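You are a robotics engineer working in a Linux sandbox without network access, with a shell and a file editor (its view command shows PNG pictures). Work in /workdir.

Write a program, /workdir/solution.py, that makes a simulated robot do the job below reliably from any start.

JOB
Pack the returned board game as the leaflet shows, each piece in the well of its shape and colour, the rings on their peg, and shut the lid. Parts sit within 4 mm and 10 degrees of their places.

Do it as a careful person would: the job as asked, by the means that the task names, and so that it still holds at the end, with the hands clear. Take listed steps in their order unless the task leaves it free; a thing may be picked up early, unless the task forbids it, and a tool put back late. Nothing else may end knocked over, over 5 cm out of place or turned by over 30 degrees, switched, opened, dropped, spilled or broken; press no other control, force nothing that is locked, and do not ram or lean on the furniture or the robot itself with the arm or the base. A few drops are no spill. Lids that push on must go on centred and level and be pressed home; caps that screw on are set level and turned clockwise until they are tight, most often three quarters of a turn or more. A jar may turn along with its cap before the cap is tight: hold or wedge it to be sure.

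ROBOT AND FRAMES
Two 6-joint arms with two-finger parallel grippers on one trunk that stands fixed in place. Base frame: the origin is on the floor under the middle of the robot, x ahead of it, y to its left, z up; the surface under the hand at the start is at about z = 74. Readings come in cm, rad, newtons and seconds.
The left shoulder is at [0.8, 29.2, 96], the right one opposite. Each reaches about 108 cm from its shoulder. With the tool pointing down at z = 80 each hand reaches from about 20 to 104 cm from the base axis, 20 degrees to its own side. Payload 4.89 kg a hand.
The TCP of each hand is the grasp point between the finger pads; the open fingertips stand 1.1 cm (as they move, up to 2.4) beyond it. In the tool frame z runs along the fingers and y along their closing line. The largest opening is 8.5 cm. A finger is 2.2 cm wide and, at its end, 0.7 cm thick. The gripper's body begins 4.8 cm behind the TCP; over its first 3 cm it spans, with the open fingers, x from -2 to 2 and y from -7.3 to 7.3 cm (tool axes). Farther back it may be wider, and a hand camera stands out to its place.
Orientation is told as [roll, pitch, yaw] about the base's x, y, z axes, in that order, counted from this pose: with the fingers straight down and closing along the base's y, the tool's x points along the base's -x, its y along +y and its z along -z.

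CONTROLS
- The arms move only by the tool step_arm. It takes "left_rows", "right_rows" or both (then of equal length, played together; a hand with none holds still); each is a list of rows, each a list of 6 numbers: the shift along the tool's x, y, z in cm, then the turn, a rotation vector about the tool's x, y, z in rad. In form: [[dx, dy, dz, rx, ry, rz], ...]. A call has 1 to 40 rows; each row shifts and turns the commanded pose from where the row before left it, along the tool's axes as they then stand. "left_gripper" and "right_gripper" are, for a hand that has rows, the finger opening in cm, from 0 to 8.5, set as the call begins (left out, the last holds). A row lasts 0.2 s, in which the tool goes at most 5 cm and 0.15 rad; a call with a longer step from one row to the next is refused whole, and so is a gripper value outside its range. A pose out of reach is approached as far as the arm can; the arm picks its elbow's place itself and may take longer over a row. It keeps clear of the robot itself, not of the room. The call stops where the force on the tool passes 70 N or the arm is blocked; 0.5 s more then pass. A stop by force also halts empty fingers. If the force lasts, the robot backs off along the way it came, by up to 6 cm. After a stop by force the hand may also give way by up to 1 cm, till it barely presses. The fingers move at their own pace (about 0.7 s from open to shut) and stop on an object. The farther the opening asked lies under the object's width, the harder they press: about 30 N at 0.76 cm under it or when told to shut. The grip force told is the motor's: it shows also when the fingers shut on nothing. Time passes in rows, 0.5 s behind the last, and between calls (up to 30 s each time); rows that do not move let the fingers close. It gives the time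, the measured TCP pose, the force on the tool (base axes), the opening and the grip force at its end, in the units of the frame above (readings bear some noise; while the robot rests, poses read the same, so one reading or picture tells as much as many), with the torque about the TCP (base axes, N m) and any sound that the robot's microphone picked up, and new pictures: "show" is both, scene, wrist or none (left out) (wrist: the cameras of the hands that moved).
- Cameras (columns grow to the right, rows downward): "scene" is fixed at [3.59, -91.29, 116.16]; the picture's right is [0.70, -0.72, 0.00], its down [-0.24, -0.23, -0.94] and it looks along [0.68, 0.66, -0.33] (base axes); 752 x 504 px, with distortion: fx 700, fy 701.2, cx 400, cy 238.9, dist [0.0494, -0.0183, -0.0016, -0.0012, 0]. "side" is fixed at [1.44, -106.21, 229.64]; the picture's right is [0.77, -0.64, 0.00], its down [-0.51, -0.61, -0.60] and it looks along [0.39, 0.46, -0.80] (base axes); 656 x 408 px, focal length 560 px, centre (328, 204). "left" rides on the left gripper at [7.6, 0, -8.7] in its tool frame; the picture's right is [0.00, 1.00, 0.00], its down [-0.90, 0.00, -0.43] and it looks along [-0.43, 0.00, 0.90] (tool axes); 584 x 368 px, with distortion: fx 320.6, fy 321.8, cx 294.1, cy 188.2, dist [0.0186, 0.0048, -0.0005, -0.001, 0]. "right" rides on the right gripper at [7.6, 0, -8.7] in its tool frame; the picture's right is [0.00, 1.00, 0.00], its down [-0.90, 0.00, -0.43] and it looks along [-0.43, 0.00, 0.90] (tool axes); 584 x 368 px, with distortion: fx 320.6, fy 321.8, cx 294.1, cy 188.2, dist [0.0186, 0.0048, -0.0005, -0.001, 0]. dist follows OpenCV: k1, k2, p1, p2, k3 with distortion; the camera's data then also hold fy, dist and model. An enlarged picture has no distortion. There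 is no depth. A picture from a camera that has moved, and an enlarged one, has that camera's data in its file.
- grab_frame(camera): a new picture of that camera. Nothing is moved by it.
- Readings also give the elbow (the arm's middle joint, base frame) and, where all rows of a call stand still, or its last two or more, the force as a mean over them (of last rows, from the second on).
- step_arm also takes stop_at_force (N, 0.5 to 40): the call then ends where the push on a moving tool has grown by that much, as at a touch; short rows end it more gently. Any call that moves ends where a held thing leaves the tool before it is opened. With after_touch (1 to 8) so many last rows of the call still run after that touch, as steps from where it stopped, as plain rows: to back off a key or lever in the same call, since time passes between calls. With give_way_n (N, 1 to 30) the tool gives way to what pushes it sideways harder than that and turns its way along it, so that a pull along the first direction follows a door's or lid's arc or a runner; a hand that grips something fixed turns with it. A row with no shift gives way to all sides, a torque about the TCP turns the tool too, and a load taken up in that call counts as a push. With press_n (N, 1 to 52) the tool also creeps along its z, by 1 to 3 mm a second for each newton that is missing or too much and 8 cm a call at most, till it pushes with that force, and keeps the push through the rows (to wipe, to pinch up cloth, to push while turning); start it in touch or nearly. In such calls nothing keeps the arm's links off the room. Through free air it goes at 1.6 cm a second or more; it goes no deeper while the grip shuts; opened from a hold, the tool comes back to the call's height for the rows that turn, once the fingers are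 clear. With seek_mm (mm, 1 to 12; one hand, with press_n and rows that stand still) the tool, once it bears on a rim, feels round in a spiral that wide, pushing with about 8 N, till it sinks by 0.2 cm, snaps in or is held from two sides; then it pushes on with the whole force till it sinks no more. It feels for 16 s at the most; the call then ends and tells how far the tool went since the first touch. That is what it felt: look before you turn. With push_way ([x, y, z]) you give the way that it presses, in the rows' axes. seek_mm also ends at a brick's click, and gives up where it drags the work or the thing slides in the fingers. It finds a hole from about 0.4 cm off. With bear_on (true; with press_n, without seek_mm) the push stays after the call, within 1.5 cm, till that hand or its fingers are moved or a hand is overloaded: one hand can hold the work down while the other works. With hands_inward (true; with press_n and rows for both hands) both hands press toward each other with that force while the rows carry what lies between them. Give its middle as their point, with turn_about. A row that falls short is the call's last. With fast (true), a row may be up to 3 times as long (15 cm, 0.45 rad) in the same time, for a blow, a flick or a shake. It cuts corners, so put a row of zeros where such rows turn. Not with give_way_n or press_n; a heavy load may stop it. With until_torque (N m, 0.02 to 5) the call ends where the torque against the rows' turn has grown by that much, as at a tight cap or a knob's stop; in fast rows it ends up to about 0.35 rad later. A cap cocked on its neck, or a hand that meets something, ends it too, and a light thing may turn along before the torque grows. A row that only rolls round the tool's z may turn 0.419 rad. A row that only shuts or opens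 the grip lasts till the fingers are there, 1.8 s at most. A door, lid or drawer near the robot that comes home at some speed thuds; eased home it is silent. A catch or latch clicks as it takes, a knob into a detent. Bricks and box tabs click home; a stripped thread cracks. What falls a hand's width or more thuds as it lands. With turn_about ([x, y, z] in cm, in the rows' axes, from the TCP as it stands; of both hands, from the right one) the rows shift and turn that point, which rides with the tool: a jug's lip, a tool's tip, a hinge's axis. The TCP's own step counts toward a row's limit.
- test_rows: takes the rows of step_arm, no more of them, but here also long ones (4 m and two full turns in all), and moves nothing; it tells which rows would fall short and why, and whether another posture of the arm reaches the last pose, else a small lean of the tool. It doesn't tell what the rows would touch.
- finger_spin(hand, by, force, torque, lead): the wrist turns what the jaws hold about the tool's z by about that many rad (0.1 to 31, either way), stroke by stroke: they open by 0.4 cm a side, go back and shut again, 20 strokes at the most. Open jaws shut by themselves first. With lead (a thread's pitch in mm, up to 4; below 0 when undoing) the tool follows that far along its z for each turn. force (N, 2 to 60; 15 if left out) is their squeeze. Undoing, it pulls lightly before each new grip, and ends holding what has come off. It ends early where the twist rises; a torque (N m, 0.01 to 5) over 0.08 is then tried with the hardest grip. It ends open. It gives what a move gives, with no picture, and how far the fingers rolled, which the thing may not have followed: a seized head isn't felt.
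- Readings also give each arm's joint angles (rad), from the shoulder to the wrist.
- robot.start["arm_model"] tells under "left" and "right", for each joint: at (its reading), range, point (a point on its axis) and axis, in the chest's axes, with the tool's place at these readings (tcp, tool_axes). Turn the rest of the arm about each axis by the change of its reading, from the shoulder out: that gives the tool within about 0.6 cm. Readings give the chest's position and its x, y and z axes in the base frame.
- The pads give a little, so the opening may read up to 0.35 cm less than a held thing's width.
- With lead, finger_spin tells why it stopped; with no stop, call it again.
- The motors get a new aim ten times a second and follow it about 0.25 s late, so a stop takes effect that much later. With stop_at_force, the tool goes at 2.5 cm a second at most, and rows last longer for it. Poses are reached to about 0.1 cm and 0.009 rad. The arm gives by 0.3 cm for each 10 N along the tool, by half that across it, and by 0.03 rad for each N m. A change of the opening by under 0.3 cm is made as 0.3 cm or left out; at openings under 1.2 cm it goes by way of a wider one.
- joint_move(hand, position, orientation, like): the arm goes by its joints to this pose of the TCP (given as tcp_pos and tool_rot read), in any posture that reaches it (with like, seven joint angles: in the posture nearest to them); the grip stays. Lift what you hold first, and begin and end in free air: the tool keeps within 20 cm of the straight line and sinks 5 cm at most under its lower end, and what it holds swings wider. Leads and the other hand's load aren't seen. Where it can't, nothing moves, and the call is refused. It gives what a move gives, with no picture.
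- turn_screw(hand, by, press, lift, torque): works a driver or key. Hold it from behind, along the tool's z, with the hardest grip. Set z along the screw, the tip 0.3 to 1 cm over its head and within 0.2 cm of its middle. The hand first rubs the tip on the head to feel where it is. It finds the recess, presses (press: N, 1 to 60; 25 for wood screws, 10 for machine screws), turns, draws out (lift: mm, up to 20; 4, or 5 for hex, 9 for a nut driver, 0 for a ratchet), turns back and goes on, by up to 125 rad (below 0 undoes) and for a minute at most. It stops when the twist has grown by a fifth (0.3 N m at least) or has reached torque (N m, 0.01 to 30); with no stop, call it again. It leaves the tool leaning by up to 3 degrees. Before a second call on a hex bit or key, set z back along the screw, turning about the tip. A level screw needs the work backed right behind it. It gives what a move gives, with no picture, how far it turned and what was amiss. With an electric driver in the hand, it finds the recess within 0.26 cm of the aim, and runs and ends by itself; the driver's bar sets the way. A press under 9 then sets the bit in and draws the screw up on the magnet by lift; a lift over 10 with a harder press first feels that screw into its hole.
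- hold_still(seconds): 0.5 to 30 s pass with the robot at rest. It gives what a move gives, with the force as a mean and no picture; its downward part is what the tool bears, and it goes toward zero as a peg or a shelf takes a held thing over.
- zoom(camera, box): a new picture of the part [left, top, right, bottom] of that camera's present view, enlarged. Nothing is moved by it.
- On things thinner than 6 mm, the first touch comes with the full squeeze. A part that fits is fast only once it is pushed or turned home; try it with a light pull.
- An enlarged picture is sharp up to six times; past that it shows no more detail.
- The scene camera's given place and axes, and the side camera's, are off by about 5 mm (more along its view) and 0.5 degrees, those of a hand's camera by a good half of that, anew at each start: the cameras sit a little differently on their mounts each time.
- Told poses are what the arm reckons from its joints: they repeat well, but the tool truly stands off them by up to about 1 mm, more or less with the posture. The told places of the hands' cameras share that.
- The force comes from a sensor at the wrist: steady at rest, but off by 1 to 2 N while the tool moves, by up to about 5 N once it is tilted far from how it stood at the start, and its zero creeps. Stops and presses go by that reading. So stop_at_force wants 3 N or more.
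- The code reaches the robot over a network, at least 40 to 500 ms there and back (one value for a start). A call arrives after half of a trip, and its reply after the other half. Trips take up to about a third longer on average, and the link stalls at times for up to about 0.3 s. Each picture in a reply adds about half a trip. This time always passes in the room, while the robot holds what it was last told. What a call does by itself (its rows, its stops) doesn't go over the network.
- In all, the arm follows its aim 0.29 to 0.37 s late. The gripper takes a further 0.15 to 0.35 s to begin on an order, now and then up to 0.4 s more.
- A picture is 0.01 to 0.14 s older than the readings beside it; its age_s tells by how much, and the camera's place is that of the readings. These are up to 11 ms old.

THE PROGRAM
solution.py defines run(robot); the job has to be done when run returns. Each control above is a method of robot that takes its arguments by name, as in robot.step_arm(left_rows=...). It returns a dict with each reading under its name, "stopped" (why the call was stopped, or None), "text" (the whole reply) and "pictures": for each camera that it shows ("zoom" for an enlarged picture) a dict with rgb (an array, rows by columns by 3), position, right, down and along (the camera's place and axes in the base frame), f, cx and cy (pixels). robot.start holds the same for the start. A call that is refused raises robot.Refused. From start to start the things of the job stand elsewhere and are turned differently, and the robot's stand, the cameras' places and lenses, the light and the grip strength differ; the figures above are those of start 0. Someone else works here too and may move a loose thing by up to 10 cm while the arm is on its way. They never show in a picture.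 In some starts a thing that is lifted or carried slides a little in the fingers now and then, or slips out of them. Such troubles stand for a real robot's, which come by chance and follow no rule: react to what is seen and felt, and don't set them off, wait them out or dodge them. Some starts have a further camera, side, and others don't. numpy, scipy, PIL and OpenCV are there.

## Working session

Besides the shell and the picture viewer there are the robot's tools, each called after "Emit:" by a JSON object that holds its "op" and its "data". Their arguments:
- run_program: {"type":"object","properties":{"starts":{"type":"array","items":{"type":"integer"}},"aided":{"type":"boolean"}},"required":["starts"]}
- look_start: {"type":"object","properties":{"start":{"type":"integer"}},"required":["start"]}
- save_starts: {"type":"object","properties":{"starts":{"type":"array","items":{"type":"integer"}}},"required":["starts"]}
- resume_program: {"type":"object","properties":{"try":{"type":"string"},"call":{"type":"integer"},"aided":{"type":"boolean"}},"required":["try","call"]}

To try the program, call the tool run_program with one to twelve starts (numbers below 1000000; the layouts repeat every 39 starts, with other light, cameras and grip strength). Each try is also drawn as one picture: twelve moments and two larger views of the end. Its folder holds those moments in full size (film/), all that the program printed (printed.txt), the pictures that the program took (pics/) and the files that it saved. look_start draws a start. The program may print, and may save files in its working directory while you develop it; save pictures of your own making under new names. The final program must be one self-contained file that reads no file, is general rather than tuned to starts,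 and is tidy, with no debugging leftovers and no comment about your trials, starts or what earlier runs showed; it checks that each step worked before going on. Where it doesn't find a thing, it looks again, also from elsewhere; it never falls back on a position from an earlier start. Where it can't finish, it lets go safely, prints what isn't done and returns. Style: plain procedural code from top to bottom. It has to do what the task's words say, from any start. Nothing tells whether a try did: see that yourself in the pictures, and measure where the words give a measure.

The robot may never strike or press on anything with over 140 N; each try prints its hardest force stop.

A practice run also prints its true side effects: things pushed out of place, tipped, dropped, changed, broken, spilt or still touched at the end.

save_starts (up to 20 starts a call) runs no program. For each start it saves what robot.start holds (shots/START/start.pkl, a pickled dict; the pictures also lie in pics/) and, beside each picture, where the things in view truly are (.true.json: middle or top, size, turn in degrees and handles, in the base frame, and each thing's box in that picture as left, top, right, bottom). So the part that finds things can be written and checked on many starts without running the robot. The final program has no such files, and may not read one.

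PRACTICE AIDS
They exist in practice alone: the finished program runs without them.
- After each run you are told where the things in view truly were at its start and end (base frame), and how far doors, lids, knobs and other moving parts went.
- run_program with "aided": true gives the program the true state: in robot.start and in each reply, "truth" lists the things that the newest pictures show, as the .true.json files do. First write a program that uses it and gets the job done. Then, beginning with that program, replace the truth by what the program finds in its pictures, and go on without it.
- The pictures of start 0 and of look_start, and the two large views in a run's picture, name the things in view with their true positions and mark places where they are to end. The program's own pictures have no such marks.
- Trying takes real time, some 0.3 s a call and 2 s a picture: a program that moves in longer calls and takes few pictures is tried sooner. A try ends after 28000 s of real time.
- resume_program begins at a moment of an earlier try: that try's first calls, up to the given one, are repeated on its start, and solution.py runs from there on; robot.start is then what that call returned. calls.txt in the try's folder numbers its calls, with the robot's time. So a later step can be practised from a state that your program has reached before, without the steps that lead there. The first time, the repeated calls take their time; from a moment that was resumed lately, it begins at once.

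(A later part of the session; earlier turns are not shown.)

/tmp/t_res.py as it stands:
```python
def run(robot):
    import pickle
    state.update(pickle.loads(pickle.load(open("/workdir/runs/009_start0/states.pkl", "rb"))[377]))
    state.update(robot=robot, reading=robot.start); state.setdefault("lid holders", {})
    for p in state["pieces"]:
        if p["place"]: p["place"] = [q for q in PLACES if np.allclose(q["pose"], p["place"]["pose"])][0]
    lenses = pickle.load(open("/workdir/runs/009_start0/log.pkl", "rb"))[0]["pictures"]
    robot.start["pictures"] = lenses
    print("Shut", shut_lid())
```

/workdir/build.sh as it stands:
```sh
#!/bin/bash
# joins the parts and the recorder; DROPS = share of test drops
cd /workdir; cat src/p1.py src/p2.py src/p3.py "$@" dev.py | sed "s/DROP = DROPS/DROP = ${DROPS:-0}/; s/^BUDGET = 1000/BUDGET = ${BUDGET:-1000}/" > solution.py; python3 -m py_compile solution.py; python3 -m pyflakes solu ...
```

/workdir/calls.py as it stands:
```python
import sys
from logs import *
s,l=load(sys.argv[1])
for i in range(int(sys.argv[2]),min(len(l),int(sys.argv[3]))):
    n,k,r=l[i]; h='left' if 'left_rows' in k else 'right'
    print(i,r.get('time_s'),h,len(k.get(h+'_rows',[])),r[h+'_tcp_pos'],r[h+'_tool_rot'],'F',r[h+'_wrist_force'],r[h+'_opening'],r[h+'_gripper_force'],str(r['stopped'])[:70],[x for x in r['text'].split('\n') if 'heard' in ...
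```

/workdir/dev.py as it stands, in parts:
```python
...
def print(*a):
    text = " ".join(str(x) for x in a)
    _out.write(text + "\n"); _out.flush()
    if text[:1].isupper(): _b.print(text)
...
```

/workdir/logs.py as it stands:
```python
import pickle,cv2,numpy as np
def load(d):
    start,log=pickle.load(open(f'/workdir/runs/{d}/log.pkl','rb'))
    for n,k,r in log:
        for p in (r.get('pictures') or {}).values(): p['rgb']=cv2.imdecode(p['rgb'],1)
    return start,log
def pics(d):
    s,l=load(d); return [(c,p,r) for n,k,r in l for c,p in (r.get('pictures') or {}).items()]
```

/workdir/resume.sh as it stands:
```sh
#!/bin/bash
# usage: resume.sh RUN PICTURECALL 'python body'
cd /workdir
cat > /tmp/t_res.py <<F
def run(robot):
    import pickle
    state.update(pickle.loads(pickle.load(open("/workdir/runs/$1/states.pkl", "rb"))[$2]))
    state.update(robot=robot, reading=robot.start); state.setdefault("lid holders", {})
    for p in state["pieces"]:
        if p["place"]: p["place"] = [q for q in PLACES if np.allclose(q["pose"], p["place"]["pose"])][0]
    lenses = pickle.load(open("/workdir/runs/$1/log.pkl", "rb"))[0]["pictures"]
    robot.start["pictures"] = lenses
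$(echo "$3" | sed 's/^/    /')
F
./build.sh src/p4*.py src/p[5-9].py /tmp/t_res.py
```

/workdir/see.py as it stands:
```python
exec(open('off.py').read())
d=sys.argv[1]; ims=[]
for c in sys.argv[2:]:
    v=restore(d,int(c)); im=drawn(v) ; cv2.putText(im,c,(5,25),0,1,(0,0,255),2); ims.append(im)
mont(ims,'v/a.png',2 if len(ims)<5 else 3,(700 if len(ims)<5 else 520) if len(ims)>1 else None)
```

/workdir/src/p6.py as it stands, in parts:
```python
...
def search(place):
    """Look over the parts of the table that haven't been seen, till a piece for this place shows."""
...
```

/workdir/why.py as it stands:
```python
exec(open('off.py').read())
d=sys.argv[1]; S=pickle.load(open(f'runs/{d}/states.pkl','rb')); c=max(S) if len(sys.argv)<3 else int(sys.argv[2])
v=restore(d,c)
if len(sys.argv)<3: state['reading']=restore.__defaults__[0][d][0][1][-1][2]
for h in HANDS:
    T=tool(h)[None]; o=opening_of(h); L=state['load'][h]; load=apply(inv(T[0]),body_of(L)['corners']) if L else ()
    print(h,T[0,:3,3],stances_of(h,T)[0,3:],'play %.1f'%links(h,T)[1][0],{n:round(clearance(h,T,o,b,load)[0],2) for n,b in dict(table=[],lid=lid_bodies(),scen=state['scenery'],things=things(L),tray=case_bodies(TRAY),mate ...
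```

Emit:
{"op": "run_program", "data": {"starts": [1,2,5,7,8,3,4,6]}}

```text
start 1: the program ran to its end; ended at 1179 s after 460 calls; force stops 0; side effects: none; picture: runs/014_start1/film.png
truly, at the start (base frame, cm): wooden game case middle [70.2, -11.0, 76.2], turned -6.0 degrees; purple card pack middle [65.3, 49.3, 76.1], turned -95.0 degrees; teal card pack middle [92.1, -51.5, 76.1], turned -72.0 degrees; white die middle [72.7, 22.6, 74.9], turned -146.0 degrees; white die middle [78.9, 9.2, 74.9], turned 120.0 degrees; red boat middle [84.6, 32.4, 75.3], turned 85.0 degrees; blue boat middle [75.8, -40.4, 75.3], turned -147.0 degrees; green boat middle [66.3, 22.0, 75.3], turned -132.0 degrees; yellow boat middle [94.5, -11.6, 75.3], turned -39.0 degrees; island tile middle [55.8, 26.3, 74.9], turned 62.0 degrees; island tile middle [89.3, -30.8, 74.9], turned -90.0 degrees; island tile middle [82.8, 41.7, 74.9], turned 14.0 degrees; life ring middle [56.7, 40.8, 74.5], turned 98.0 degrees; life ring middle [62.0, 34.4, 74.5], turned 93.0 degrees; life ring middle [88.5, -42.2, 74.5], turned -175.0 degrees; sand timer middle [60.4, -36.2, 76.2], turned -130.0 degrees
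truly, at the end (base frame, cm): wooden game case middle [70.2, -11.0, 76.2], turned -6.0 degrees; purple card pack middle [58.5, -17.0, 76.7], turned -5.0 degrees; teal card pack middle [67.3, -17.9, 76.7], turned -6.0 degrees; white die middle [75.3, -18.7, 75.5], turned 174.0 degrees; white die middle [80.8, -19.3, 75.5], turned 174.0 degrees; red boat middle [58.6, -12.0, 75.9], turned -6.0 degrees; blue boat middle [66.2, -12.9, 75.9], turned -6.0 degrees; green boat middle [73.8, -13.6, 75.9], turned -6.0 degrees; island tile middle [58.7, -7.0, 75.5], turned 55.0 degrees; island tile middle [65.3, -7.7, 75.5], turned -66.0 degrees; island tile middle [71.9, -8.4, 75.5], turned -6.0 degrees; life ring middle [82.1, -8.2, 77.1], turned 89.0 degrees; life ring middle [82.2, -8.2, 76.1], turned 59.0 degrees; life ring middle [82.1, -8.3, 75.1], turned -165.0 degrees; sand timer middle [76.9, -8.8, 76.8], turned -127.0 degrees; red beacon middle [59.2, -2.2, 76.7], turned 108.0 degrees
Took 1156 s real, 460 calls

start 2: the program ran to its end; ended at 1756 s after 678 calls; force stops 0; side effects: none; picture: runs/014_start2/film.png
truly, at the start (base frame, cm): wooden game case middle [72.3, -0.2, 76.2], turned 180.0 degrees; purple card pack middle [60.6, 19.2, 76.1], turned 80.0 degrees; teal card pack middle [75.6, -30.8, 76.1], turned 11.0 degrees; white die middle [77.6, 33.9, 74.9], turned 79.0 degrees; white die middle [80.6, 17.5, 74.9], turned -104.0 degrees; red boat middle [62.9, 42.8, 75.3], turned 162.0 degrees; blue boat middle [97.4, -3.8, 75.3], turned 141.0 degrees; green boat middle [88.9, 18.2, 75.3], turned 98.0 degrees; yellow boat middle [73.3, -41.9, 75.3], turned 172.0 degrees; island tile middle [74.3, 19.2, 74.9],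 turned 72.0 degrees; island tile middle [78.7, -51.1, 74.9], turned 144.0 degrees; island tile middle [71.9, 37.5, 74.9], turned 166.0 degrees; life ring middle [88.5, 37.2, 74.5], turned -26.0 degrees; life ring middle [60.1, 32.1, 74.5], turned -56.0 degrees; life ring middle [56.3, -37.6, 74.5], turned 62.0 degrees; sand timer middle [71.5, -17.5, 76.2], turned 67.0 degrees
truly, at the end (base frame, cm): wooden game case middle [73.7, 0.4, 76.2], turned 178.0 degrees; purple card pack middle [84.9, 7.3, 76.7], turned -1.0 degrees; teal card pack middle [76.2, 7.4, 76.7], turned -2.0 degrees; white die middle [62.4, 8.0, 75.5], turned 88.0 degrees; white die middle [68.1, 7.8, 75.5], turned -92.0 degrees; red boat middle [85.3, 2.2, 75.9], turned 179.0 degrees; blue boat middle [77.6, 2.4, 75.9], turned 179.0 degrees; green boat middle [70.0, 2.7, 75.9], turned 178.0 degrees; yellow boat middle [62.3, 2.9, 75.9], turned 178.0 degrees; island tile middle [85.4, -2.7, 75.5], turned 59.0 degrees; island tile middle [72.2, -2.4, 75.5], turned 118.0 degrees; island tile middle [78.8, -2.6, 75.5], turned 179.0 degrees; life ring middle [62.1, -3.3, 77.1], turned -29.0 degrees; life ring middle [61.9, -3.2, 76.1], turned -60.0 degrees; life ring middle [61.9, -3.2, 75.1], turned 59.0 degrees; red beacon middle [85.3, -7.5, 76.7], turned 30.0 degrees
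Took 1857 s real, 678 calls

start 5: the program ran to its end; ended at 1194 s after 515 calls; force stops 0; side effects: none; picture: runs/014_start5/film.png
truly, at the start (base frame, cm): wooden game case middle [73.9, -5.6, 76.2], turned -84.0 degrees; purple card pack middle [66.2, 45.0, 76.1], turned 155.0 degrees; teal card pack middle [58.3, -37.2, 76.1], turned 124.0 degrees; white die middle [73.8, 26.5, 74.9], turned 62.0 degrees; white die middle [87.9, 39.2, 74.9], turned -145.0 degrees; red boat middle [66.2, 15.6, 75.3], turned -24.0 degrees; blue boat middle [66.6, -35.8, 75.3], turned -162.0 degrees; green boat middle [59.0, 22.8, 75.3], turned 153.0 degrees; yellow boat middle [90.4, -32.0, 75.3], turned -130.0 degrees; island tile middle [79.8, 33.7, 74.9], turned -64.0 degrees; island tile middle [56.1, -4.3, 74.9], turned 80.0 degrees; island tile middle [63.1, 31.4, 74.9], turned 114.0 degrees; life ring middle [57.0, 9.0, 74.5], turned 152.0 degrees; life ring middle [83.0, 16.8, 74.5], turned 157.0 degrees; life ring middle [71.9, -41.3, 74.5], turned 16.0 degrees; sand timer middle [81.5, -34.9, 76.2], turned -18.0 degrees
truly, at the end (base frame, cm): wooden game case middle [73.8, -5.6, 76.2], turned -84.0 degrees; purple card pack middle [65.5, 4.5, 76.7], turned 97.0 degrees; teal card pack middle [66.4, -4.2, 76.7], turned 96.0 degrees; white die middle [67.3, -12.2, 75.5], turned 97.0 degrees; white die middle [68.0, -17.9, 75.5], turned -173.0 degrees; red boat middle [70.3, 5.5, 75.9], turned -84.0 degrees; blue boat middle [71.2, -2.1, 75.9], turned -84.0 degrees; green boat middle [72.0, -9.7, 75.9], turned -84.0 degrees; yellow boat middle [73.0, -17.4, 75.9], turned -83.0 degrees; island tile middle [76.1, -0.2, 75.5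], turned -84.0 degrees; island tile middle [75.3, 6.4, 75.5], turned 96.0 degrees; island tile middle [76.8, -6.7, 75.5], turned 96.0 degrees; life ring middle [79.0, -16.7, 76.1], turned 156.0 degrees; life ring middle [79.2, -16.8, 77.1], turned 157.0 degrees; life ring middle [79.0, -16.7, 75.1], turned 21.0 degrees; sand timer middle [77.4, -11.6, 76.8], turned -24.0 degrees
Took 1226 s real, 515 calls

start 7: the program ran to its end; ended at 1432 s after 485 calls; force stops 0; side effects: none; picture: runs/014_start7/film.png
truly, at the start (base frame, cm): wooden game case middle [73.1, -5.1, 76.2], turned -89.0 degrees; purple card pack middle [75.2, 32.9, 76.1], turned 137.0 degrees; teal card pack middle [67.9, -51.3, 76.1], turned -28.0 degrees; white die middle [79.8, 15.7, 74.9], turned 88.0 degrees; white die middle [76.9, 25.1, 74.9], turned -149.0 degrees; red boat middle [62.4, 17.9, 75.3], turned -8.0 degrees; blue boat middle [57.3, -43.6, 75.3], turned 63.0 degrees; green boat middle [62.9, 26.0, 75.3], turned 123.0 degrees; yellow boat middle [76.3, -43.7, 75.3], turned 164.0 degrees; island tile middle [71.1, 20.1, 74.9], turned 20.0 degrees; island tile middle [63.6, -28.7, 74.9], turned -126.0 degrees; island tile middle [78.8, 42.4, 74.9], turned -92.0 degrees; life ring middle [55.5, 36.4, 74.5], turned 128.0 degrees; life ring middle [90.8, 7.1, 74.5], turned 1.0 degrees; life ring middle [92.9, -20.0, 74.5], turned -172.0 degrees; sand timer middle [56.6, -28.4, 76.2], turned 99.0 degrees
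truly, at the end (base frame, cm): wooden game case middle [74.8, -6.2, 76.2], turned -90.0 degrees; purple card pack middle [67.5, 4.7, 76.7], turned 90.0 degrees; teal card pack middle [67.5, -4.1, 76.7], turned -90.0 degrees; white die middle [67.7, -17.7, 75.5], turned 90.0 degrees; white die middle [67.5, -12.1, 75.5], turned -180.0 degrees; red boat middle [72.4, 5.3, 75.9], turned -90.0 degrees; blue boat middle [72.5, -2.4, 75.9], turned -90.0 degrees; green boat middle [72.5, -10.1, 75.9], turned -90.0 degrees; yellow boat middle [72.6, -17.7, 75.9], turned -90.0 degrees; island tile middle [77.5, 5.6, 75.5], turned 30.0 degrees; island tile middle [77.6, -1.0, 75.5], turned -150.0 degrees; island tile middle [77.6, -7.6, 75.5], turned -90.0 degrees; life ring middle [78.8, -17.7, 75.1], turned 94.0 degrees; life ring middle [78.9, -17.7, 77.1], turned 1.0 degrees; life ring middle [78.8, -17.7, 76.1], turned -171.0 degrees; sand timer middle [77.5, -12.5, 76.8], turned 90.0 degrees
Took 1558 s real, 485 calls

start 8: the program ran to its end; ended at 1295 s after 479 calls; force stops 0; side effects: none; picture: runs/014_start8/film.png
truly, at the start (base frame, cm): wooden game case middle [81.2, -6.0, 76.2], turned -90.0 degrees; purple card pack middle [63.1, 16.3, 76.1], turned 63.0 degrees; teal card pack middle [88.2, -48.2, 76.1], turned -167.0 degrees; white die middle [78.8, 46.0, 74.9], turned -134.0 degrees; white die middle [86.1, 17.5, 74.9], turned -63.0 degrees; red boat middle [74.1, 24.9, 75.3], turned 20.0 degrees; blue boat middle [90.8, -28.0, 75.3], turned -126.0 degrees; green boat middle [69.7, 32.6, 75.3], turned -88.0 degrees; yellow boat middle [95.0, -44.5, 75.3], turned -111.0 degrees; island tile middle [72.9, 17.9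, 74.9], turned 34.0 degrees; island tile middle [66.1, -30.2, 74.9], turned -112.0 degrees; island tile middle [82.0, 39.0, 74.9], turned -18.0 degrees; life ring middle [92.2, 20.4, 74.5], turned -11.0 degrees; life ring middle [80.8, 16.7, 74.5], turned 77.0 degrees; life ring middle [93.1, -35.5, 74.5], turned 63.0 degrees; sand timer middle [86.8, -41.2, 76.2], turned -81.0 degrees
truly, at the end (base frame, cm): wooden game case middle [81.4, -5.9, 76.2], turned -90.0 degrees; purple card pack middle [74.2, 5.2, 76.7], turned 90.0 degrees; teal card pack middle [74.2, -3.6, 76.7], turned -90.0 degrees; white die middle [74.2, -17.3, 75.5], turned 180.0 degrees; white die middle [74.2, -11.6, 75.5], turned -90.0 degrees; red boat middle [79.2, 5.6, 75.9], turned -90.0 degrees; blue boat middle [79.2, -2.0, 75.9], turned -91.0 degrees; green boat middle [79.1, -9.7, 75.9], turned -90.0 degrees; yellow boat middle [79.1, -17.5, 75.9], turned -90.0 degrees; island tile middle [84.3, 5.9, 75.5], turned 30.0 degrees; island tile middle [84.2, -7.3, 75.5], turned -150.0 degrees; island tile middle [84.2, -0.8, 75.5], turned -31.0 degrees; life ring middle [85.3, -17.5, 77.1], turned -13.0 degrees; life ring middle [85.4, -17.6, 76.1], turned 105.0 degrees; life ring middle [85.2, -17.5, 75.1], turned 60.0 degrees; sand timer middle [84.1, -12.3, 76.8], turned -91.0 degrees
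The green island slipped out of the fingers.
Took 1254 s real, 479 calls

start 3: the program ran to its end; ended at 1221 s after 459 calls; force stops 0; side effects: none; picture: runs/014_start3/film.png
truly, at the start (base frame, cm): wooden game case middle [77.7, -13.3, 76.2], turned -94.0 degrees; purple card pack middle [76.5, 10.2, 76.1], turned -23.0 degrees; teal card pack middle [59.0, -24.0, 76.1], turned 104.0 degrees; white die middle [79.5, 14.8, 74.9], turned -88.0 degrees; white die middle [59.0, 22.5, 74.9], turned -171.0 degrees; red boat middle [85.9, 17.6, 75.3], turned 9.0 degrees; blue boat middle [92.0, -57.5, 75.3], turned -36.0 degrees; green boat middle [61.3, 9.2, 75.3], turned -29.0 degrees; yellow boat middle [104.0, -27.6, 75.3], turned 143.0 degrees; island tile middle [64.8, 16.7, 74.9], turned -36.0 degrees; island tile middle [88.3, -40.5, 74.9], turned -117.0 degrees; island tile middle [90.0, 26.4, 74.9], turned -85.0 degrees; life ring middle [72.8, 18.5, 74.5], turned -10.0 degrees; life ring middle [76.4, 26.1, 74.5], turned -123.0 degrees; life ring middle [81.2, -41.1, 74.5], turned -26.0 degrees; sand timer middle [60.9, -5.0, 76.2], turned 135.0 degrees
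truly, at the end (base frame, cm): wooden game case middle [77.6, -13.4, 76.2], turned -93.0 degrees; purple card pack middle [71.1, -2.0, 76.7], turned -92.0 degrees; teal card pack middle [70.6, -10.8, 76.7], turned 87.0 degrees; white die middle [69.8, -24.5, 75.5], turned -93.0 degrees; white die middle [70.1, -18.7, 75.5], turned 177.0 degrees; red boat middle [76.1, -1.8, 75.9], turned -94.0 degrees; blue boat middle [75.7, -9.5, 75.9], turned -94.0 degrees; green boat middle [75.2, -17.2, 75.9], turned -94.0 degrees; yellow boat middle [74.7, -24.8, 75.9], turned -93.0 degrees; island tile middle [81.2, -1.8, 75.5], turned -33.0 degrees; island tile middle [80.8, -8.4, 75.5], turned -94.0 degrees; island tile middle [80.3, -15.0, 75.5], turned -93.0 degrees; life ring middle [81.0, -25.2, 76.1], turned -14.0 degrees; life ring middle [81.0, -25.2, 77.1], turned -126.0 degrees; life ring middle [80.9, -25.2, 75.1], turned -35.0 degrees; sand timer middle [80.1, -20.0, 76.8], turned 147.0 degrees
Took 1202 s real, 459 calls

start 4: the program ran to its end; ended at 1519 s after 508 calls; force stops 0; side effects: none; picture: runs/014_start4/film.png
truly, at the start (base frame, cm): wooden game case middle [73.5, -5.7, 76.2], turned -91.0 degrees; purple card pack middle [55.4, 39.3, 76.1], turned -128.0 degrees; teal card pack middle [74.7, -29.8, 76.1], turned 0.0 degrees; white die middle [64.3, 33.1, 74.9], turned -120.0 degrees; white die middle [63.2, 40.9, 74.9], turned 53.0 degrees; red boat middle [62.7, 22.2, 75.3], turned -110.0 degrees; blue boat middle [62.9, -45.4, 75.3], turned -110.0 degrees; green boat middle [55.7, -10.1, 75.3], turned -165.0 degrees; yellow boat middle [88.9, -36.8, 75.3], turned 62.0 degrees; island tile middle [74.3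, 22.2, 74.9], turned -29.0 degrees; island tile middle [73.1, -36.4, 74.9], turned -103.0 degrees; island tile middle [70.1, 15.8, 74.9], turned -92.0 degrees; life ring middle [85.2, 25.8, 74.5], turned -145.0 degrees; life ring middle [55.6, 12.0, 74.5], turned 117.0 degrees; life ring middle [59.5, -35.9, 74.5], turned -132.0 degrees; sand timer middle [94.0, -22.5, 76.2], turned 62.0 degrees
truly, at the end (base frame, cm): wooden game case middle [75.1, -4.5, 76.2], turned -91.0 degrees; purple card pack middle [67.9, 6.5, 76.7], turned -90.0 degrees; teal card pack middle [67.9, -2.2, 76.7], turned -90.0 degrees; white die middle [67.8, -10.3, 75.5], turned -90.0 degrees; white die middle [67.7, -15.9, 75.5], turned 89.0 degrees; red boat middle [72.9, 6.9, 75.9], turned -90.0 degrees; blue boat middle [72.8, -0.7, 75.9], turned -91.0 degrees; green boat middle [72.8, -8.4, 75.9], turned -90.0 degrees; yellow boat middle [72.7, -16.0, 75.9], turned -91.0 degrees; island tile middle [78.0, 0.6, 75.5], turned -31.0 degrees; island tile middle [77.9, -5.9, 75.5], turned -150.0 degrees; island tile middle [78.0, 7.2, 75.5], turned -91.0 degrees; life ring middle [78.9, -16.1, 77.1], turned -158.0 degrees; life ring middle [78.9, -16.1, 76.1], turned 119.0 degrees; life ring middle [78.9, -16.1, 75.1], turned -131.0 degrees; sand timer middle [77.8, -11.0, 76.8], turned 89.0 degrees
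The white die slipped out of the fingers.
The teal card pack slipped out of the fingers.
The teal card pack slipped out of the fingers.
Took 1499 s real, 508 calls

start 6: the program ran to its end; ended at 1438 s after 468 calls; force stops 0; side effects: none; picture: runs/014_start6/film.png
truly, at the start (base frame, cm): wooden game case middle [75.2, 6.2, 76.2], turned -93.0 degrees; purple card pack middle [56.4, 16.5, 76.1], turned -50.0 degrees; teal card pack middle [62.3, -24.6, 76.1], turned -80.0 degrees; white die middle [60.1, 22.3, 74.9], turned 94.0 degrees; white die middle [63.1, 41.9, 74.9], turned 27.0 degrees; red boat middle [77.1, 50.0, 75.3], turned 27.0 degrees; blue boat middle [54.0, -27.4, 75.3], turned -124.0 degrees; green boat middle [82.1, 35.3, 75.3], turned -15.0 degrees; yellow boat middle [91.0, -29.0, 75.3], turned 92.0 degrees; island tile middle [57.4, 57.8, 74.9], turned -141.0 degrees; island tile middle [58.8, 5.0, 74.9], turned -158.0 degrees; island tile middle [71.3, 28.9, 74.9], turned 69.0 degrees; life ring middle [61.8, 29.0, 74.5], turned -62.0 degrees; life ring middle [68.4, 44.4, 74.5], turned 122.0 degrees; life ring middle [59.4, -15.0, 74.5], turned 132.0 degrees; sand timer middle [64.0, -33.6, 76.2], turned -92.0 degrees
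truly, at the end (base frame, cm): wooden game case middle [76.8, 7.4, 76.2], turned -92.0 degrees; purple card pack middle [69.9, 18.6, 76.7], turned -92.0 degrees; teal card pack middle [69.7, 9.8, 76.7], turned -92.0 degrees; white die middle [69.3, 1.8, 75.5], turned 87.0 degrees; white die middle [69.1, -3.8, 75.5], turned -2.0 degrees; red boat middle [75.0, 18.9, 75.9], turned -92.0 degrees; blue boat middle [74.7, 11.3, 75.9], turned -92.0 degrees; green boat middle [74.3, 3.5, 75.9], turned -92.0 degrees; yellow boat middle [74.1, -4.2, 75.9], turned -93.0 degrees; island tile middle [79.4, 5.8, 75.5], turned -152.0 degrees; island tile middle [79.7, 12.4, 75.5], turned -152.0 degrees; island tile middle [80.0, 19.0, 75.5], turned 88.0 degrees; life ring middle [80.3, -4.4, 76.1], turned -62.0 degrees; life ring middle [80.3, -4.4, 77.1], turned 135.0 degrees; life ring middle [80.3, -4.4, 75.1], turned 130.0 degrees; sand timer middle [79.2, 0.8, 76.8], turned -92.0 degrees
The green boat slipped out of the fingers.
Took 1455 s real, 468 calls
```

```bash
cd /workdir && cat > odd.py <<'E'
import sys,re,os,glob
for d in sorted(x.split('/')[-1] for a in sys.argv[1:] for x in glob.glob(f'runs/{a}')+glob.glob(f'runs/{a}_*')):
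    print('==',d); head='';pic='';n=0;prev=None; on=not os.environ.get('FROM')
    for l in open(f'runs/{d}/dev.txt'):
        l=l.rstrip().replace('np.float64','').replace('stopped in row','r').replace('array','')
        m=re.match(r'  \[picture at call (\d+)',l)
        if m: pic=m[1]; on=on or int(pic)>=int(os.environ['FROM']); continue
        if re.match(r'(white|purple|teal|red|blue|green|yellow|black|orange) ',l): head=l; continue
        w=l.replace('[',' ').replace(']',' ').split()
        if not on or not w or w[0].startswith(('left_','right_','Took')): continue
        if os.environ.get('SKIP') and re.search(os.environ['SKIP'],l): continue
        try:
          if not os.environ.get('ALL'):
            if w[0]=='case' and float(w[2])>0.5 and max(abs(float(w[3])),abs(float(w[4])))<0.3: continue
            if w[0]=='load' and float(w[2])>0.55 and max(abs(float(x)) for x in w[3:6])<0.3: continue
            if w[0]=='take' and float(w[4])>0.45 and float(w[5])<1 and float(w[-1])<7: continue
            if w[0]=='fit' and float(w[1])>0.5: continue
            if w[0]=='off' and max(abs(float(x)) for x in w[1:4])<0.25: continue
            if w[0]=='entry' and max(abs(float(x)) for x in w[1:3])<0.12: continue
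            if w[0]=='down' and abs(float(w[-1]))<0.3: continue
            if w[0]=='seated' and float(w[1])>0.55 and max(abs(float(w[2])),abs(float(w[3])))<0.28: continue
            if w[0]=='calibrated' and float(w[3])>0.85: continue
            if w[0]=='lid' or w[0]=='gap' and abs(float(w[1]))<0.25 or l=='19 pieces': continue
        except Exception: pass
        if l==prev: continue
        prev=l
        print(f'{pic:>4}',re.sub(r' +',' ',l.strip())[:130],'#'+head if head else ''); n+=1; head=''
        if n>int(os.environ.get('N',40)): break
E
N=45 python3 odd.py 014
```

```text
== 014_start1
  62 take left [78.8 9.5] 0.79 0.1 0.07 40 7.5 #white die 169.1
  72 load 0.65 1.02 [-0.15 0.06 0.31] [0. 0. 0.] 
 157 down r 8 [ 0.06 -0. 0.37] #blue boat 377.9
 362 down r 7 [0.02 0.03 0.45] #red beacon 880.5
 450 ajar 0.43 0.09 #yellow beacon 1047.2
== 014_start2
  36 18 pieces 
 135 take left [97.4 -3.9] 0.9 0.19 0.01 32 7.0 #blue boat 368.2
 191 search sand timer [ 72. -16. 75.] 150 None #black sand timer 522.2
 191 search sand timer [ 80. -16. 75.] 150 None 
 191 search sand timer [ 64. -16. 75.] 150 None 
 194 search sand timer [ 84. -22. 75.] 150 right 
 194 search sand timer [ 88. -16. 75.] 150 None 
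 194 search sand timer [ 56. -16. 75.] 150 None 
 196 search sand timer [90. -8. 75.] 150 right 
 199 search sand timer [ 96. -32. 75.] 135 right 
 202 search sand timer [84. 12. 75.] 114 right 
 202 search sand timer [108. -32. 75.] 107 None 
 202 search sand timer [102. 8. 75.] 103 None 
 204 search sand timer [ 78. -62. 75.] 100 right 
 206 search sand timer [110. 8. 75.] 96 right 
 206 search sand timer [92. 26. 75.] 78 None 
 206 search sand timer [ 96. -64. 75.] 76 None 
 206 search sand timer [116. 10. 75.] 75 None 
 206 no plan [] 
 206 behind 0 17 ((15.223373741763593), 'left', ([ 1. , 19.5 , 0.96, 0.35, 1. ])) 
 212 ajar 0.79 0.23 
 214 search sand timer [ 72. -16. 75.] 120 right 
 224 relayed [62. 18. 74.] 1.0 
 249 load 0.6 0.7 [ 0.11 0.12 -0.49] [-0. 0.2 0. ] 
 252 load 0.35 0.66 [-0.13 0.08 0.34] [ 0. -0.2 0. ] 
 255 load 0.59 0.74 [ 0.21 0.08 -0.53] [-0. 0.19 0. ] 
 258 load 0.27 0.69 [-0.32 0.09 0.49] [-0. -0.19 -0. ] 
 261 load 0.57 0.74 [ 0.17 0.04 -0.52] [ 0. 0.18 -0. ] 
 264 load 0.3 0.76 [-0.39 0.09 0.69] [-0. -0.17 -0. ] 
 288 entry [0.12 0.04 4.08] #orange ring 802.1
 288 down r 7 [ 0.05 -0.01 0.36] 
 467 down r 9 [0.34 0. 0.97] #yellow beacon 1251.5
 476 down r 8 [ 0.29 -0.05 0.94] 
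 485 entry [-0.06 -0.13 1.14] 
 485 down r 9 [ 0.24 -0.11 0.96] 
 494 entry [ 0.18 -0.03 1.12] 
 494 down r 10 [ 0.43 -0. 0.92] 
 503 down r 10 [0.28 0.05 0.9 ] 
 511 relayed [62. 18. 74.] 1.0 
 528 down r 11 [ 0.2 -0.03 0.93] 
 537 down r 8 [0.34 0.06 1.03] 
 546 down r 10 [ 0.29 -0.09 0.93] 
 555 down r 9 [ 0.46 -0.06 1.07] 
 564 entry [-0.03 0.14 1.2 ] 
 564 down r 12 [0.43 0.19 0.64] 
 570 case 100 0.82 [0.39 0.42] 0.82 
== 014_start3
  81 load 0.51 0.77 [ 0.01 -0.01 0.44] [-0. 0. 0.01] #purple card pack 223.6
  84 down r 5 [-0.05 0.01 0.62] 
 167 entry [-0.16 0.03 1.15] #green boat 412.6
 173 no plan [(([104., -28.]), (0.76))] #yellow boat 450.9
 173 behind 1 263 ((9.243557240812407), 'left', ([-1. , 16. , 0.96, 0.35, 1. ])) 
 178 ajar 0.81 0.08 
 191 relayed [62. 8. 74.] 1.0 
 242 bad grip None 2.91 0.0 [ 0.04 -0.05 0.05] #orange ring 666.0
 250 take right [ 81.2 -41.1] 0 0.0 0.0 0 0.4 
 334 load 0.37 0.95 [-0.04 0.01 0.51] [-0. 0.01 -0. ] #green island 856.3
 448 ajar 0.52 0.27 #yellow beacon 1095.5
 448 <call 450: ['heard: thud']> 
== 014_start4
  38 18 pieces 
  60 <call 65: r 8 (left hand): the held thing left the tool; the commanded pose is now the > #white die 220.1
  60 The white die slipped out of the fingers. 
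  60 at [63.2 40.9 80.3] [-46.3 -11.5 6.3] 239.9 
  75 examine die white 4 0.6 [-46.5 -11.8 0. ] 0 [[0.0, 0.58], [0.0, 0.44]] 
  80 examine die white 6 0.55 [-46.5 -11.8 0. ] 0 [[-0.26, 0.32], [-0.27, 0.26]] 
 107 load 0.55 0.75 [ 0.08 -0.08 0.36] [-0. -0.01 -0.01] #purple card pack 341.0
 119 <call 124: r 6 (right hand): the held thing left the tool; the commanded pose is now the> #teal card pack 385.1
 119 The teal card pack slipped out of the fingers. 
 119 at [ 74.7 -29.9 79.6] [24.1 1.8 5.6] 410.9 
 135 examine card pack teal 4 0.69 [24.8 1.9 0.7] 91 [[0.39, 0.99], [0.23, 0.47]] 
 139 examine card pack teal 6 0.72 [24.7 2. 0.7] 91 [[0.45, 0.99], [0.42, 0.46]] 
 142 take right [ 74.9 -30.6] 0.72 0.07 0.01 32 8.9 
 142 <call 148: r 17 (right hand): the held thing left the tool; the commanded pose is now th> 
 142 The teal card pack slipped out of the fingers. 
 142 at [ 68.9 -13.3 80.2] [ 7.5 -4.5 6.2] 488.3 
 158 examine card pack teal 4 0.75 [14.1 -1. 1.2] 12 [[0.49, 1.02], [0.26, 1.02]] 
 164 examine card pack teal 6 0.74 [14.1 -1. 1.3] 12 [[0.51, 0.97], [0.48, 0.74]] 
 245 load 0.67 0.95 [-0.28 0.07 0.43] [0. 0.05 0. ] #yellow boat 721.4
 254 search sand timer [92. -6. 75.] 150 None #black sand timer 768.2
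 254 search sand timer [ 86. -10. 75.] 150 None 
 254 search sand timer [86. -2. 75.] 150 None 
 257 search sand timer [ 96. -12. 75.] 150 right 
 257 no plan [(([ 94., -23.]), (0.56))] 
 257 behind 1 133 ((15.223373741763593), 'left', ([-1. , 19.5 , 0.96, 0.35, 1. ])) 
 262 ajar 0.21 0.09 
 271 relayed [ 80.1 -29.9 74. ] 1.0 
 282 case 225 0.86 [1.44 1.29] 0.15 
 498 ajar 0.63 0.36 #yellow beacon 1365.2
 498 <call 500: ['heard: thud']> 
== 014_start5
  46 down r 8 [ 0.09 -0.01 0.31] #white die 111.3
 210 down r 6 [-0. -0.02 3.49] #orange ring 497.4
 219 down r 7 [-0.05 -0.04 3.53] 
 228 entry [-0.13 -0.1 4.11] 
 246 down r 7 [0.06 0.02 2.57] #orange ring 565.3
 277 down r 8 [ 0.03 -0.03 1.42] #orange ring 622.0
 286 down r 4 [-0.01 0. 0.86] 
 360 load 0.68 0.78 [-0.27 0.06 0.35] [-0. 0.03 -0. ] #red beacon 805.2
 363 down r 9 [ 0.06 -0.02 0.43] 
 372 down r 7 [-0.01 0.07 0.5 ] 
 381 down r 8 [-0.07 -0.09 0.46] 
 390 entry [ 0.13 -0.06 1.08] 
 390 down r 8 [0.05 0.01 0.47] 
 399 entry [-0.05 0.12 1.13] 
 399 down r 7 [-0.03 0.12 0.54] 
 407 relayed [62. 18.1 73.8] 1.0 
 482 load 0.5 0.63 [ 0.33 0.01 -0.22] [0. 0.18 0. ] #yellow beacon 1054.9
 482 case 52 0.5 [0.01 0.01] 0.5 
 485 load 0.61 0.83 [-0.32 0.04 0.14] [-0. -0.18 -0. ] 
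 505 ajar 0.7 0.26 
== 014_start6
  37 18 pieces 
 157 <call 159: r 4 (left hand): the held thing left the tool; the commanded pose is now the > #green boat 442.4
 157 The green boat slipped out of the fingers. 
 157 at [72.8 2.5 78.6] [ 3.9 -2.2 4.6] 481.2 
 169 examine boat green 4 0.5 [ 3.9 -2.3 0.6] 1 [[-0.03, 0.4], [-0.03, 0.37]] 
 174 examine boat green 6 0.45 [ 3.9 -2.3 0.6] 1 [[-0.08, 0.4], [-0.07, 0.38]] 
 242 down r 8 [0.04 0.01 2.48] #orange ring 693.1
 376 search beacon [62. -4. 75.] 150 left #green beacon 1072.6
 376 search beacon [88. 2. 75.] 150 None 
 376 search beacon [88. 10. 75.] 150 None 
 376 search beacon [88. -6. 75.] 150 None 
 376 search beacon [94. 6. 75.] 150 None 
 376 search beacon [94. -2. 75.] 150 None 
 376 search beacon [88. 18. 75.] 150 None 
 379 search beacon [ 92. -12. 75.] 150 right 
 382 search beacon [100. 2. 75.] 104 right 
 382 no plan [(([95., -3.]), (0.73))] 
 382 behind 1 133 ((15.223373741763593), 'left', ([-1. , 19.5 , 0.96, 0.35, -1. ])) 
 387 ajar 0.78 0.44 
 397 relayed [ 62.1 -18. 74.3] 1.0 
 408 case 194 0.71 [1.58 1.19] 0.15 
 457 ajar 0.21 0.16 #yellow beacon 1278.5
== 014_start7
  38 17 pieces 
  87 load 0.59 0.83 [-0.08 -0.1 0.42] [-0. 0.01 0.01] #purple card pack 255.6
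 121 load 0.45 1.0 [-0.1 0.05 0.45] [-0. 0.02 -0. ] #red boat 348.3
 215 down r 5 [ 0.08 -0. 2.43] #orange ring 571.5
 224 no plan [(([ 93., -20.]), (0.76))] #orange ring 626.0
 224 behind 1 264 ((15.223373741763593), 'left', ([-1. , 19.5 , 0.96, 0. , -1. ])) 
 229 ajar 0.85 0.27 
 239 relayed [ 58. -38. 74.1] 1.0 
 256 relayed [79.9 20. 74. ] 1.0 
 268 case 184 0.94 [0.33 0.22] 0.94 
 287 search ring [92. -2. 75.] 150 None #orange ring 840.9
 287 search ring [86. 2. 75.] 150 None 
 290 search ring [100. -2. 75.] 150 left 
 290 no plan [(([91., 7.]), (0.87))] 
 290 behind 1 114 ((13.870794497492176), 'right', ([ 1. , 19.5 , 0.96, -0.35, 1. ])) 
 295 ajar 0.73 0.18 
 305 relayed [60. 20. 74.1] 1.0 
 316 case 213 0.77 [ 1.44 -1.32] 0.06 
 475 ajar 0.69 0.17 #yellow beacon 1288.1
 475 <call 477: ['heard: thud']> 
== 014_start8
 122 load 0.52 0.96 [-0.01 -0.09 0.31] [ 0. 0.01 -0. ] #red boat 318.6
 134 take right [ 90.6 -28. ] 0 0.0 0.0 0 1.0 #blue boat 367.3
 134 no plan [(([ 97., -30.]), (0.77))] 
 134 behind 1 284 ((8.751545622140917), 'left', ([-1. , 16. , 0.96, 0.35, 1. ])) 
 139 ajar 0.89 0.05 
 149 relayed [62.1 -3.9 74. ] 1.0 
 309 <call 314: r 8 (right hand): the held thing left the tool; the commanded pose is now the> #green island 821.9
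 309 The green island slipped out of the fingers. 
 309 at [ 65.8 -30.3 80.3] [ 24.5 -15.4 6.3] 846.2 
 324 examine island green 4 1.03 [ 29.9 -18.1 1.7] 180 [[1.07, 0.99], [1.05, 1.01]] 
 328 examine island green 6 1.04 [ 29.7 -18. 1.8] 179 [[1.08, 1.0], [1.08, 0.99]] 
 338 load 0.43 1.02 [0.05 0.05 0.38] [0. 0.01 0. ] 
 350 take right [ 63.1 -35.6] 1.04 0.09 0.01 24 8.0 #green island 936.7
 357 relayed [62. -3.1 76. ] 0.0 
 365 take left [62. -3.1] 1.04 0.08 0.01 40 11.0 
 373 load 0.66 0.75 [-0.74 0.04 0.19] [ 0. 0.18 -0. ] 
 468 ajar 0.69 0.3 #yellow beacon 1159.3
 468 <call 470: ['heard: thud']> 
```

```bash
cd /workdir && export OMP_NUM_THREADS=1; FROM=570 N=30 python3 odd.py 014_start2; python3 calls.py 014_start2 466 474; python3 why.py 014_start2 467; python3 see.py 014_start2 249 252 464 467; python3 calls.py 014_start3 448 454;  python3 calls.py 014_start4 277 281
```

```text
== 014_start2
 570 case 100 0.82 [0.39 0.42] 0.82 #yellow beacon 1251.5
 572 relayed [58. 20.1 74. ] 1.0 
 589 down r 10 [ 0.44 -0.01 1.06] 
 598 down r 11 [ 0.51 -0.01 0.85] 
 607 entry [-0.05 -0.15 1.12] 
 607 down r 10 [ 0.37 -0.17 0.97] 
 616 entry [ 0.15 -0.06 1.09] 
 616 down r 9 [ 0.42 -0.08 1.08] 
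 625 entry [-0.02 0.13 1.14] 
 625 down r 9 [0.33 0.07 1. ] 
 633 relayed [58. 20.1 74. ] 1.0 
 668 ajar 0.6 0.1 
466 1293.0 right 8 [66.01, -7.79, 79.92] [-0.009, -0.002, -1.585] F [-0.2, -1.7, 0.3] 2.27 19.1 None []
467 1294.1 right 1 [66.01, -7.79, 79.93] [-0.009, -0.002, -1.585] F [0.1, -1.8, 0.4] 2.27 19.6 None []
468 1296.0 right 4 [66.04, -7.78, 79.45] [0.0, -0.007, -1.576] F [-0.2, -1.7, 0.0] 2.27 18.8 None []
469 1297.4 right 3 [66.05, -7.78, 79.15] [0.0, -0.007, -1.585] F [-0.3, -1.8, -0.1] 2.27 19.9 None []
470 1299.9 right 11 [66.32, -7.83, 79.03] [0.011, -0.003, -1.585] F [0.0, -2.0, -0.2] 2.27 19.0 stopped in row 9 (right hand): the force on the tool changed by as muc []
471 1302.0 right 6 [66.18, -7.8, 83.48] [-0.002, -0.005, -1.585] F [-0.1, -1.6, -0.7] 2.27 19.4 None []
472 1303.5 right 3 [65.92, -7.83, 83.78] [-0.002, -0.005, -1.576] F [0.4, -1.5, -0.6] 2.27 19.9 None []
473 1304.6 right 1 [65.92, -7.84, 83.78] [-0.002, -0.005, -1.576] F [0.3, -1.6, -0.9] 2.27 19.2 None []
left [ 39.81  51.87 105.98] [-0.   0.   0.4] play 13.1 {'table': (2.0), 'lid': (2.0), 'scen': (2.0), 'things': (2.0), 'tray': (2.0), 'mate': (2.0), 'home': (2.0)} [-0.675, -0.391, 0.0, 2.091, 1.695, 1.569, -0.274]
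right [66.01 -7.79 79.93] [-0.    0.01 -1.59] play 19.8 {'table': (2.0), 'lid': (2.0), 'scen': (2.0), 'things': (1.82), 'tray': (1.05), 'mate': (2.0), 'home': (2.0)} [0.323, 0.696, 0.0, 1.545, 2.234, 1.569, 1.908]
448 1188.2 right 1 [68.95, -27.79, 82.76] [0.96, -0.024, -0.387] F [-1.9, 1.2, -2.7] 7.04 1.1 None []
449 1189.4 right 1 [68.81, -27.8, 82.7] [0.96, -0.026, -0.386] F [-0.7, 0.8, -3.0] 7.04 1.0 None []
450 1196.8 right 33 [68.23, -29.59, 80.13] [0.956, -0.032, -0.396] F [-1.3, 2.2, -1.0] 7.04 0.0 None ['heard: thud']
451 1198.3 right 4 [66.83, -32.59, 82.23] [0.961, -0.024, -0.388] F [-1.1, 2.1, -1.7] 7.04 0.0 None []
452 1200.7 right 7 [66.07, -27.75, 86.67] [0.772, 0.061, -0.201] F [-1.1, 1.0, -1.4] 0.0 35.0 None []
453 1204.1 right 13 [69.75, -13.06, 87.62] [0.002, 0.005, -0.007] F [-0.8, -0.2, -0.2] 0.0 35.1 None []
277 874.2 right 25 [39.92, -51.94, 105.89] [0.002, -0.002, -0.4] F [-1.0, 0.1, -0.1] 2.93 0.1 None []
278 892.2 left 38 [98.44, 8.06, 92.13] [-0.7, -0.731, -0.349] F [-4.1, -0.1, 6.6] 7.08 1.8 None []
279 894.2 left 5 [96.85, 12.69, 95.35] [-0.695, -0.726, -0.351] F [-1.4, 0.2, 0.8] 6.99 0.0 None []
280 898.0 left 12 [90.89, 8.56, 98.55] [-0.681, -0.056, -0.002] F [-0.5, -0.3, 1.2] 8.53 0.0 None []
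```

View /workdir/v/a.png

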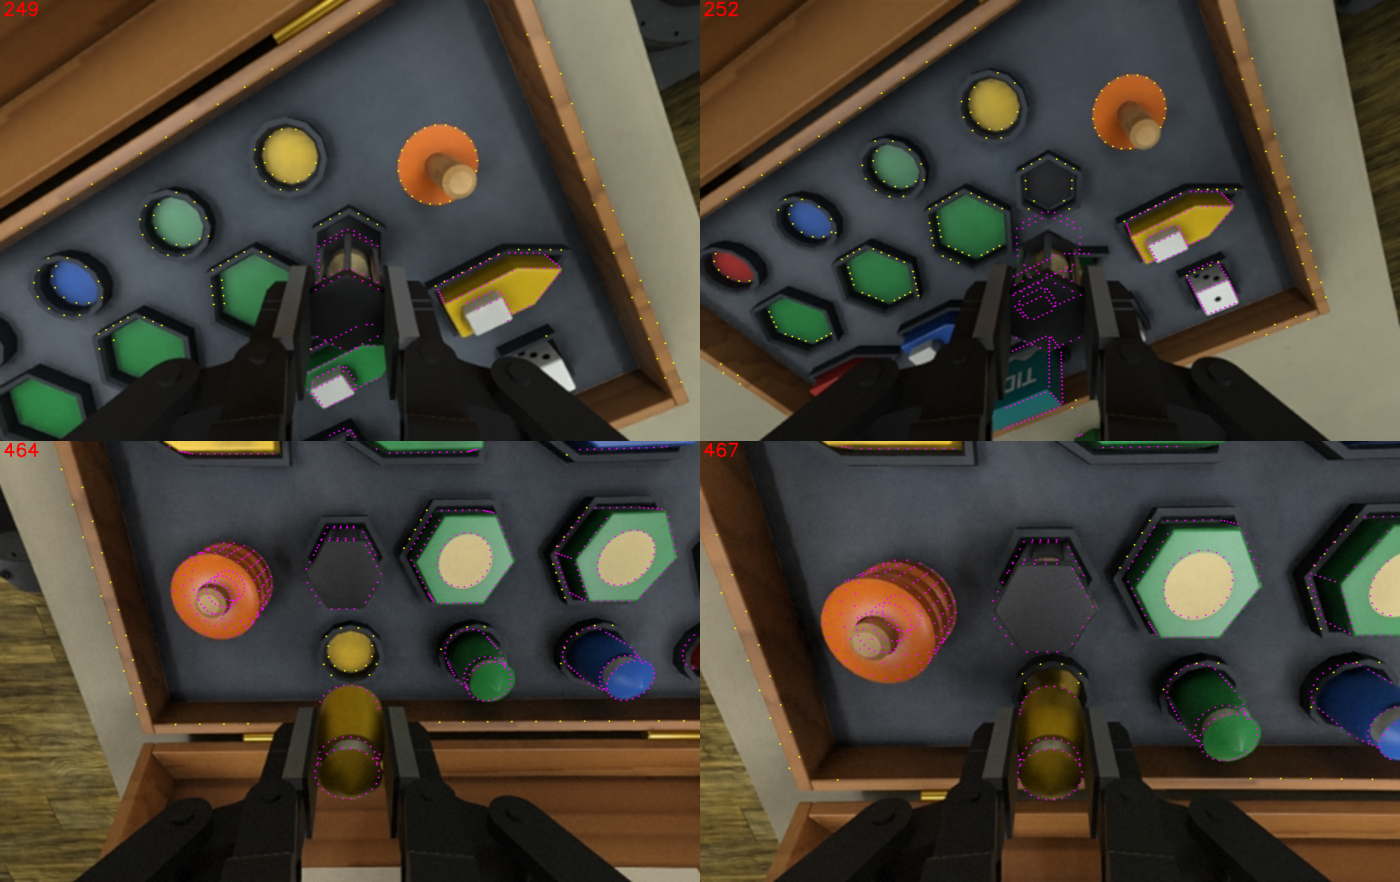

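```bash
cd /workdir && export OMP_NUM_THREADS=1; python3 - <<'E'
from logs import *
s,l=load('014_start2')
for i in [469,470,479,488,497,506,531,567,592,648,649,650,651,652,653,654]:
    n,k,r=l[i]; h='left' if 'left_rows' in k else 'right'
    print(i,h,r[h+'_tcp_pos'],r[h+'_tool_rot'],r[h+'_wrist_force'],r[h+'_moment'],r[h+'_joint angles'],str(r['stopped'])[:20])
print(l[470][2]['text'][:900]); print(np.array(l[470][1]['right_rows'])[0])
E
./resume.sh 014_start2 467 'h="right"
T=tool(h)
for d in (0.5,0.8,0.95,1.1,1.25):
    feel(h,shifted(T,-d*UP),0.1,6); print("At",d,(tool(h)-T)[:3,3].round(2),state["reading"]["right_wrist_force"],state["reading"]["right_moment"],state["reading"]["stopped"] is not None)
robot.step_arm(right_rows=[[0]*6],show="both")
robot.grab_frame(camera="side")'
```

```text
469 right [66.05, -7.78, 79.15] [0.0, -0.007, -1.585] [-0.3, -1.8, -0.1] [0.27, -0.05, 0.02] [0.325, 0.709, 0.0, 1.552, 2.257, 1.578, 1.911] None
470 right [66.32, -7.83, 79.03] [0.011, -0.003, -1.585] [0.0, -2.0, -0.2] [0.29, 0.0, 0.02] [0.323, 0.71, 0.0, 1.553, 2.274, 1.578, 1.909] stopped in row 9 (ri
479 right [66.39, -7.88, 79.01] [0.007, -0.005, -1.579] [-0.3, -2.1, -0.2] [0.29, -0.04, 0.0] [0.323, 0.714, 0.0, 1.55, 2.267, 1.58, 1.902] stopped in row 8 (ri
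488 right [66.34, -7.92, 79.03] [0.01, -0.004, -1.581] [0.0, -1.5, 0.0] [0.21, 0.01, 0.0] [0.321, 0.71, 0.0, 1.557, 2.276, 1.578, 1.902] stopped in row 9 (ri
497 right [66.66, -7.81, 78.99] [0.007, -0.007, -1.592] [-0.3, -1.7, -0.6] [0.26, -0.03, 0.0] [0.323, 0.719, 0.0, 1.539, 2.264, 1.581, 1.915] stopped in row 10 (r
506 right [66.61, -7.7, 78.97] [0.011, -0.006, -1.585] [-0.4, -1.2, -0.3] [0.16, -0.06, 0.01] [0.325, 0.717, 0.0, 1.541, 2.267, 1.58, 1.909] stopped in row 10 (r
531 right [66.61, -7.7, 78.97] [0.011, 0.002, -1.59] [-0.2, -1.6, -0.2] [0.23, -0.01, 0.02] [0.321, 0.717, 0.0, 1.545, 2.271, 1.573, 1.911] stopped in row 11 (r
567 right [67.09, -7.42, 78.69] [0.012, 0.007, -1.597] [-2.6, 0.5, 0.1] [0.3, -0.01, 0.0] [0.321, 0.73, 0.0, 1.529, 2.272, 1.569, 1.92] stopped in row 12 (r
592 right [67.41, -7.15, 79.05] [0.01, -0.011, -1.073] [-0.3, -1.5, -0.3] [0.23, -0.04, 0.01] [0.328, 0.733, 0.0, 1.511, 2.257, 1.58, 1.401] stopped in row 10 (r
648 right [67.17, -6.72, 83.83] [0.005, -0.143, -1.345] [-0.1, -1.5, -0.4] [0.21, -0.02, -0.01] [0.38, 0.691, 0.0, 1.438, 2.112, 1.712, 1.728] None
649 right [67.2, -6.72, 80.09] [0.005, -0.143, -1.345] [-0.4, -1.5, 0.1] [0.22, -0.06, 0.01] [0.38, 0.742, 0.0, 1.459, 2.183, 1.712, 1.728] None
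650 right [67.2, -6.72, 80.11] [0.005, -0.143, -1.345] [-0.3, -1.8, 0.3] [0.26, -0.04, 0.01] [0.38, 0.742, 0.0, 1.459, 2.183, 1.712, 1.728] None
651 right [67.14, -6.77, 79.49] [-0.002, -0.136, -1.337] [-0.3, -1.8, 0.6] [0.28, -0.02, 0.02] [0.379, 0.749, 0.0, 1.463, 2.19, 1.705, 1.716] None
652 right [67.23, -6.68, 79.32] [-0.009, -0.141, -1.344] [0.0, -1.7, 0.0] [0.25, -0.01, -0.02] [0.38, 0.757, 0.0, 1.45, 2.178, 1.71, 1.728] None
653 right [67.2, -6.79, 78.34] [0.005, -0.142, -1.337] [-0.5, -1.3, -0.2] [0.2, -0.06, 0.02] [0.38, 0.764, 0.0, 1.471, 2.22, 1.712, 1.717] stopped in row 10 (r
654 right [67.22, -6.8, 78.35] [0.005, -0.142, -1.337] [-0.4, -1.5, 0.4] [0.24, -0.04, 0.01] [0.38, 0.764, 0.0, 1.471, 2.22, 1.712, 1.717] None
time_s: 1299.9
left_tcp_pos: [39.8, 51.87, 105.99]
left_tool_rot: [-0.003, 0.005, 0.403]
left_wrist_force: [-0.4, -0.8, -0.6]
left_moment: [0.1, -0.06, -0.02]
left_opening: 2.75
left_gripper_force: 0.0
left_joint angles: [-0.675, -0.391, 0.0, 2.091, 1.695, 1.569, -0.274]
left_elbow: [-6.21, 31.31, 135.29]
right_tcp_pos: [66.32, -7.83, 79.03]
right_tool_rot: [0.011, -0.003, -1.585]
right_wrist_force: [0.0, -2.0, -0.2]
right_moment: [0.29, 0.0, 0.02]
right_opening: 2.27
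right_gripper_force: 19.0
right_joint angles: [0.323, 0.71, 0.0, 1.553, 2.274, 1.578, 1.909]
right_elbow: [32.1, -32.49, 128.2]
right joints allow a turn about the tool's z of: [1.047, -4.887]
the right forearm leant on something, up to 39 N
chest position: [0.01, 0.03, 95.99]
chest axes: [[1.0, 0.0001, 0.0001], [-0.0001, 1.0, 0.0], [-0.0001, 0.0, 1.0]]
hardest press of base, trunk or arm so far: 39 N
stopped in row 9 (righ
[-2.660e-03 -1.880e-03  1.443e-01  2.700e-04  9.000e-05 -4.100e-04]
```

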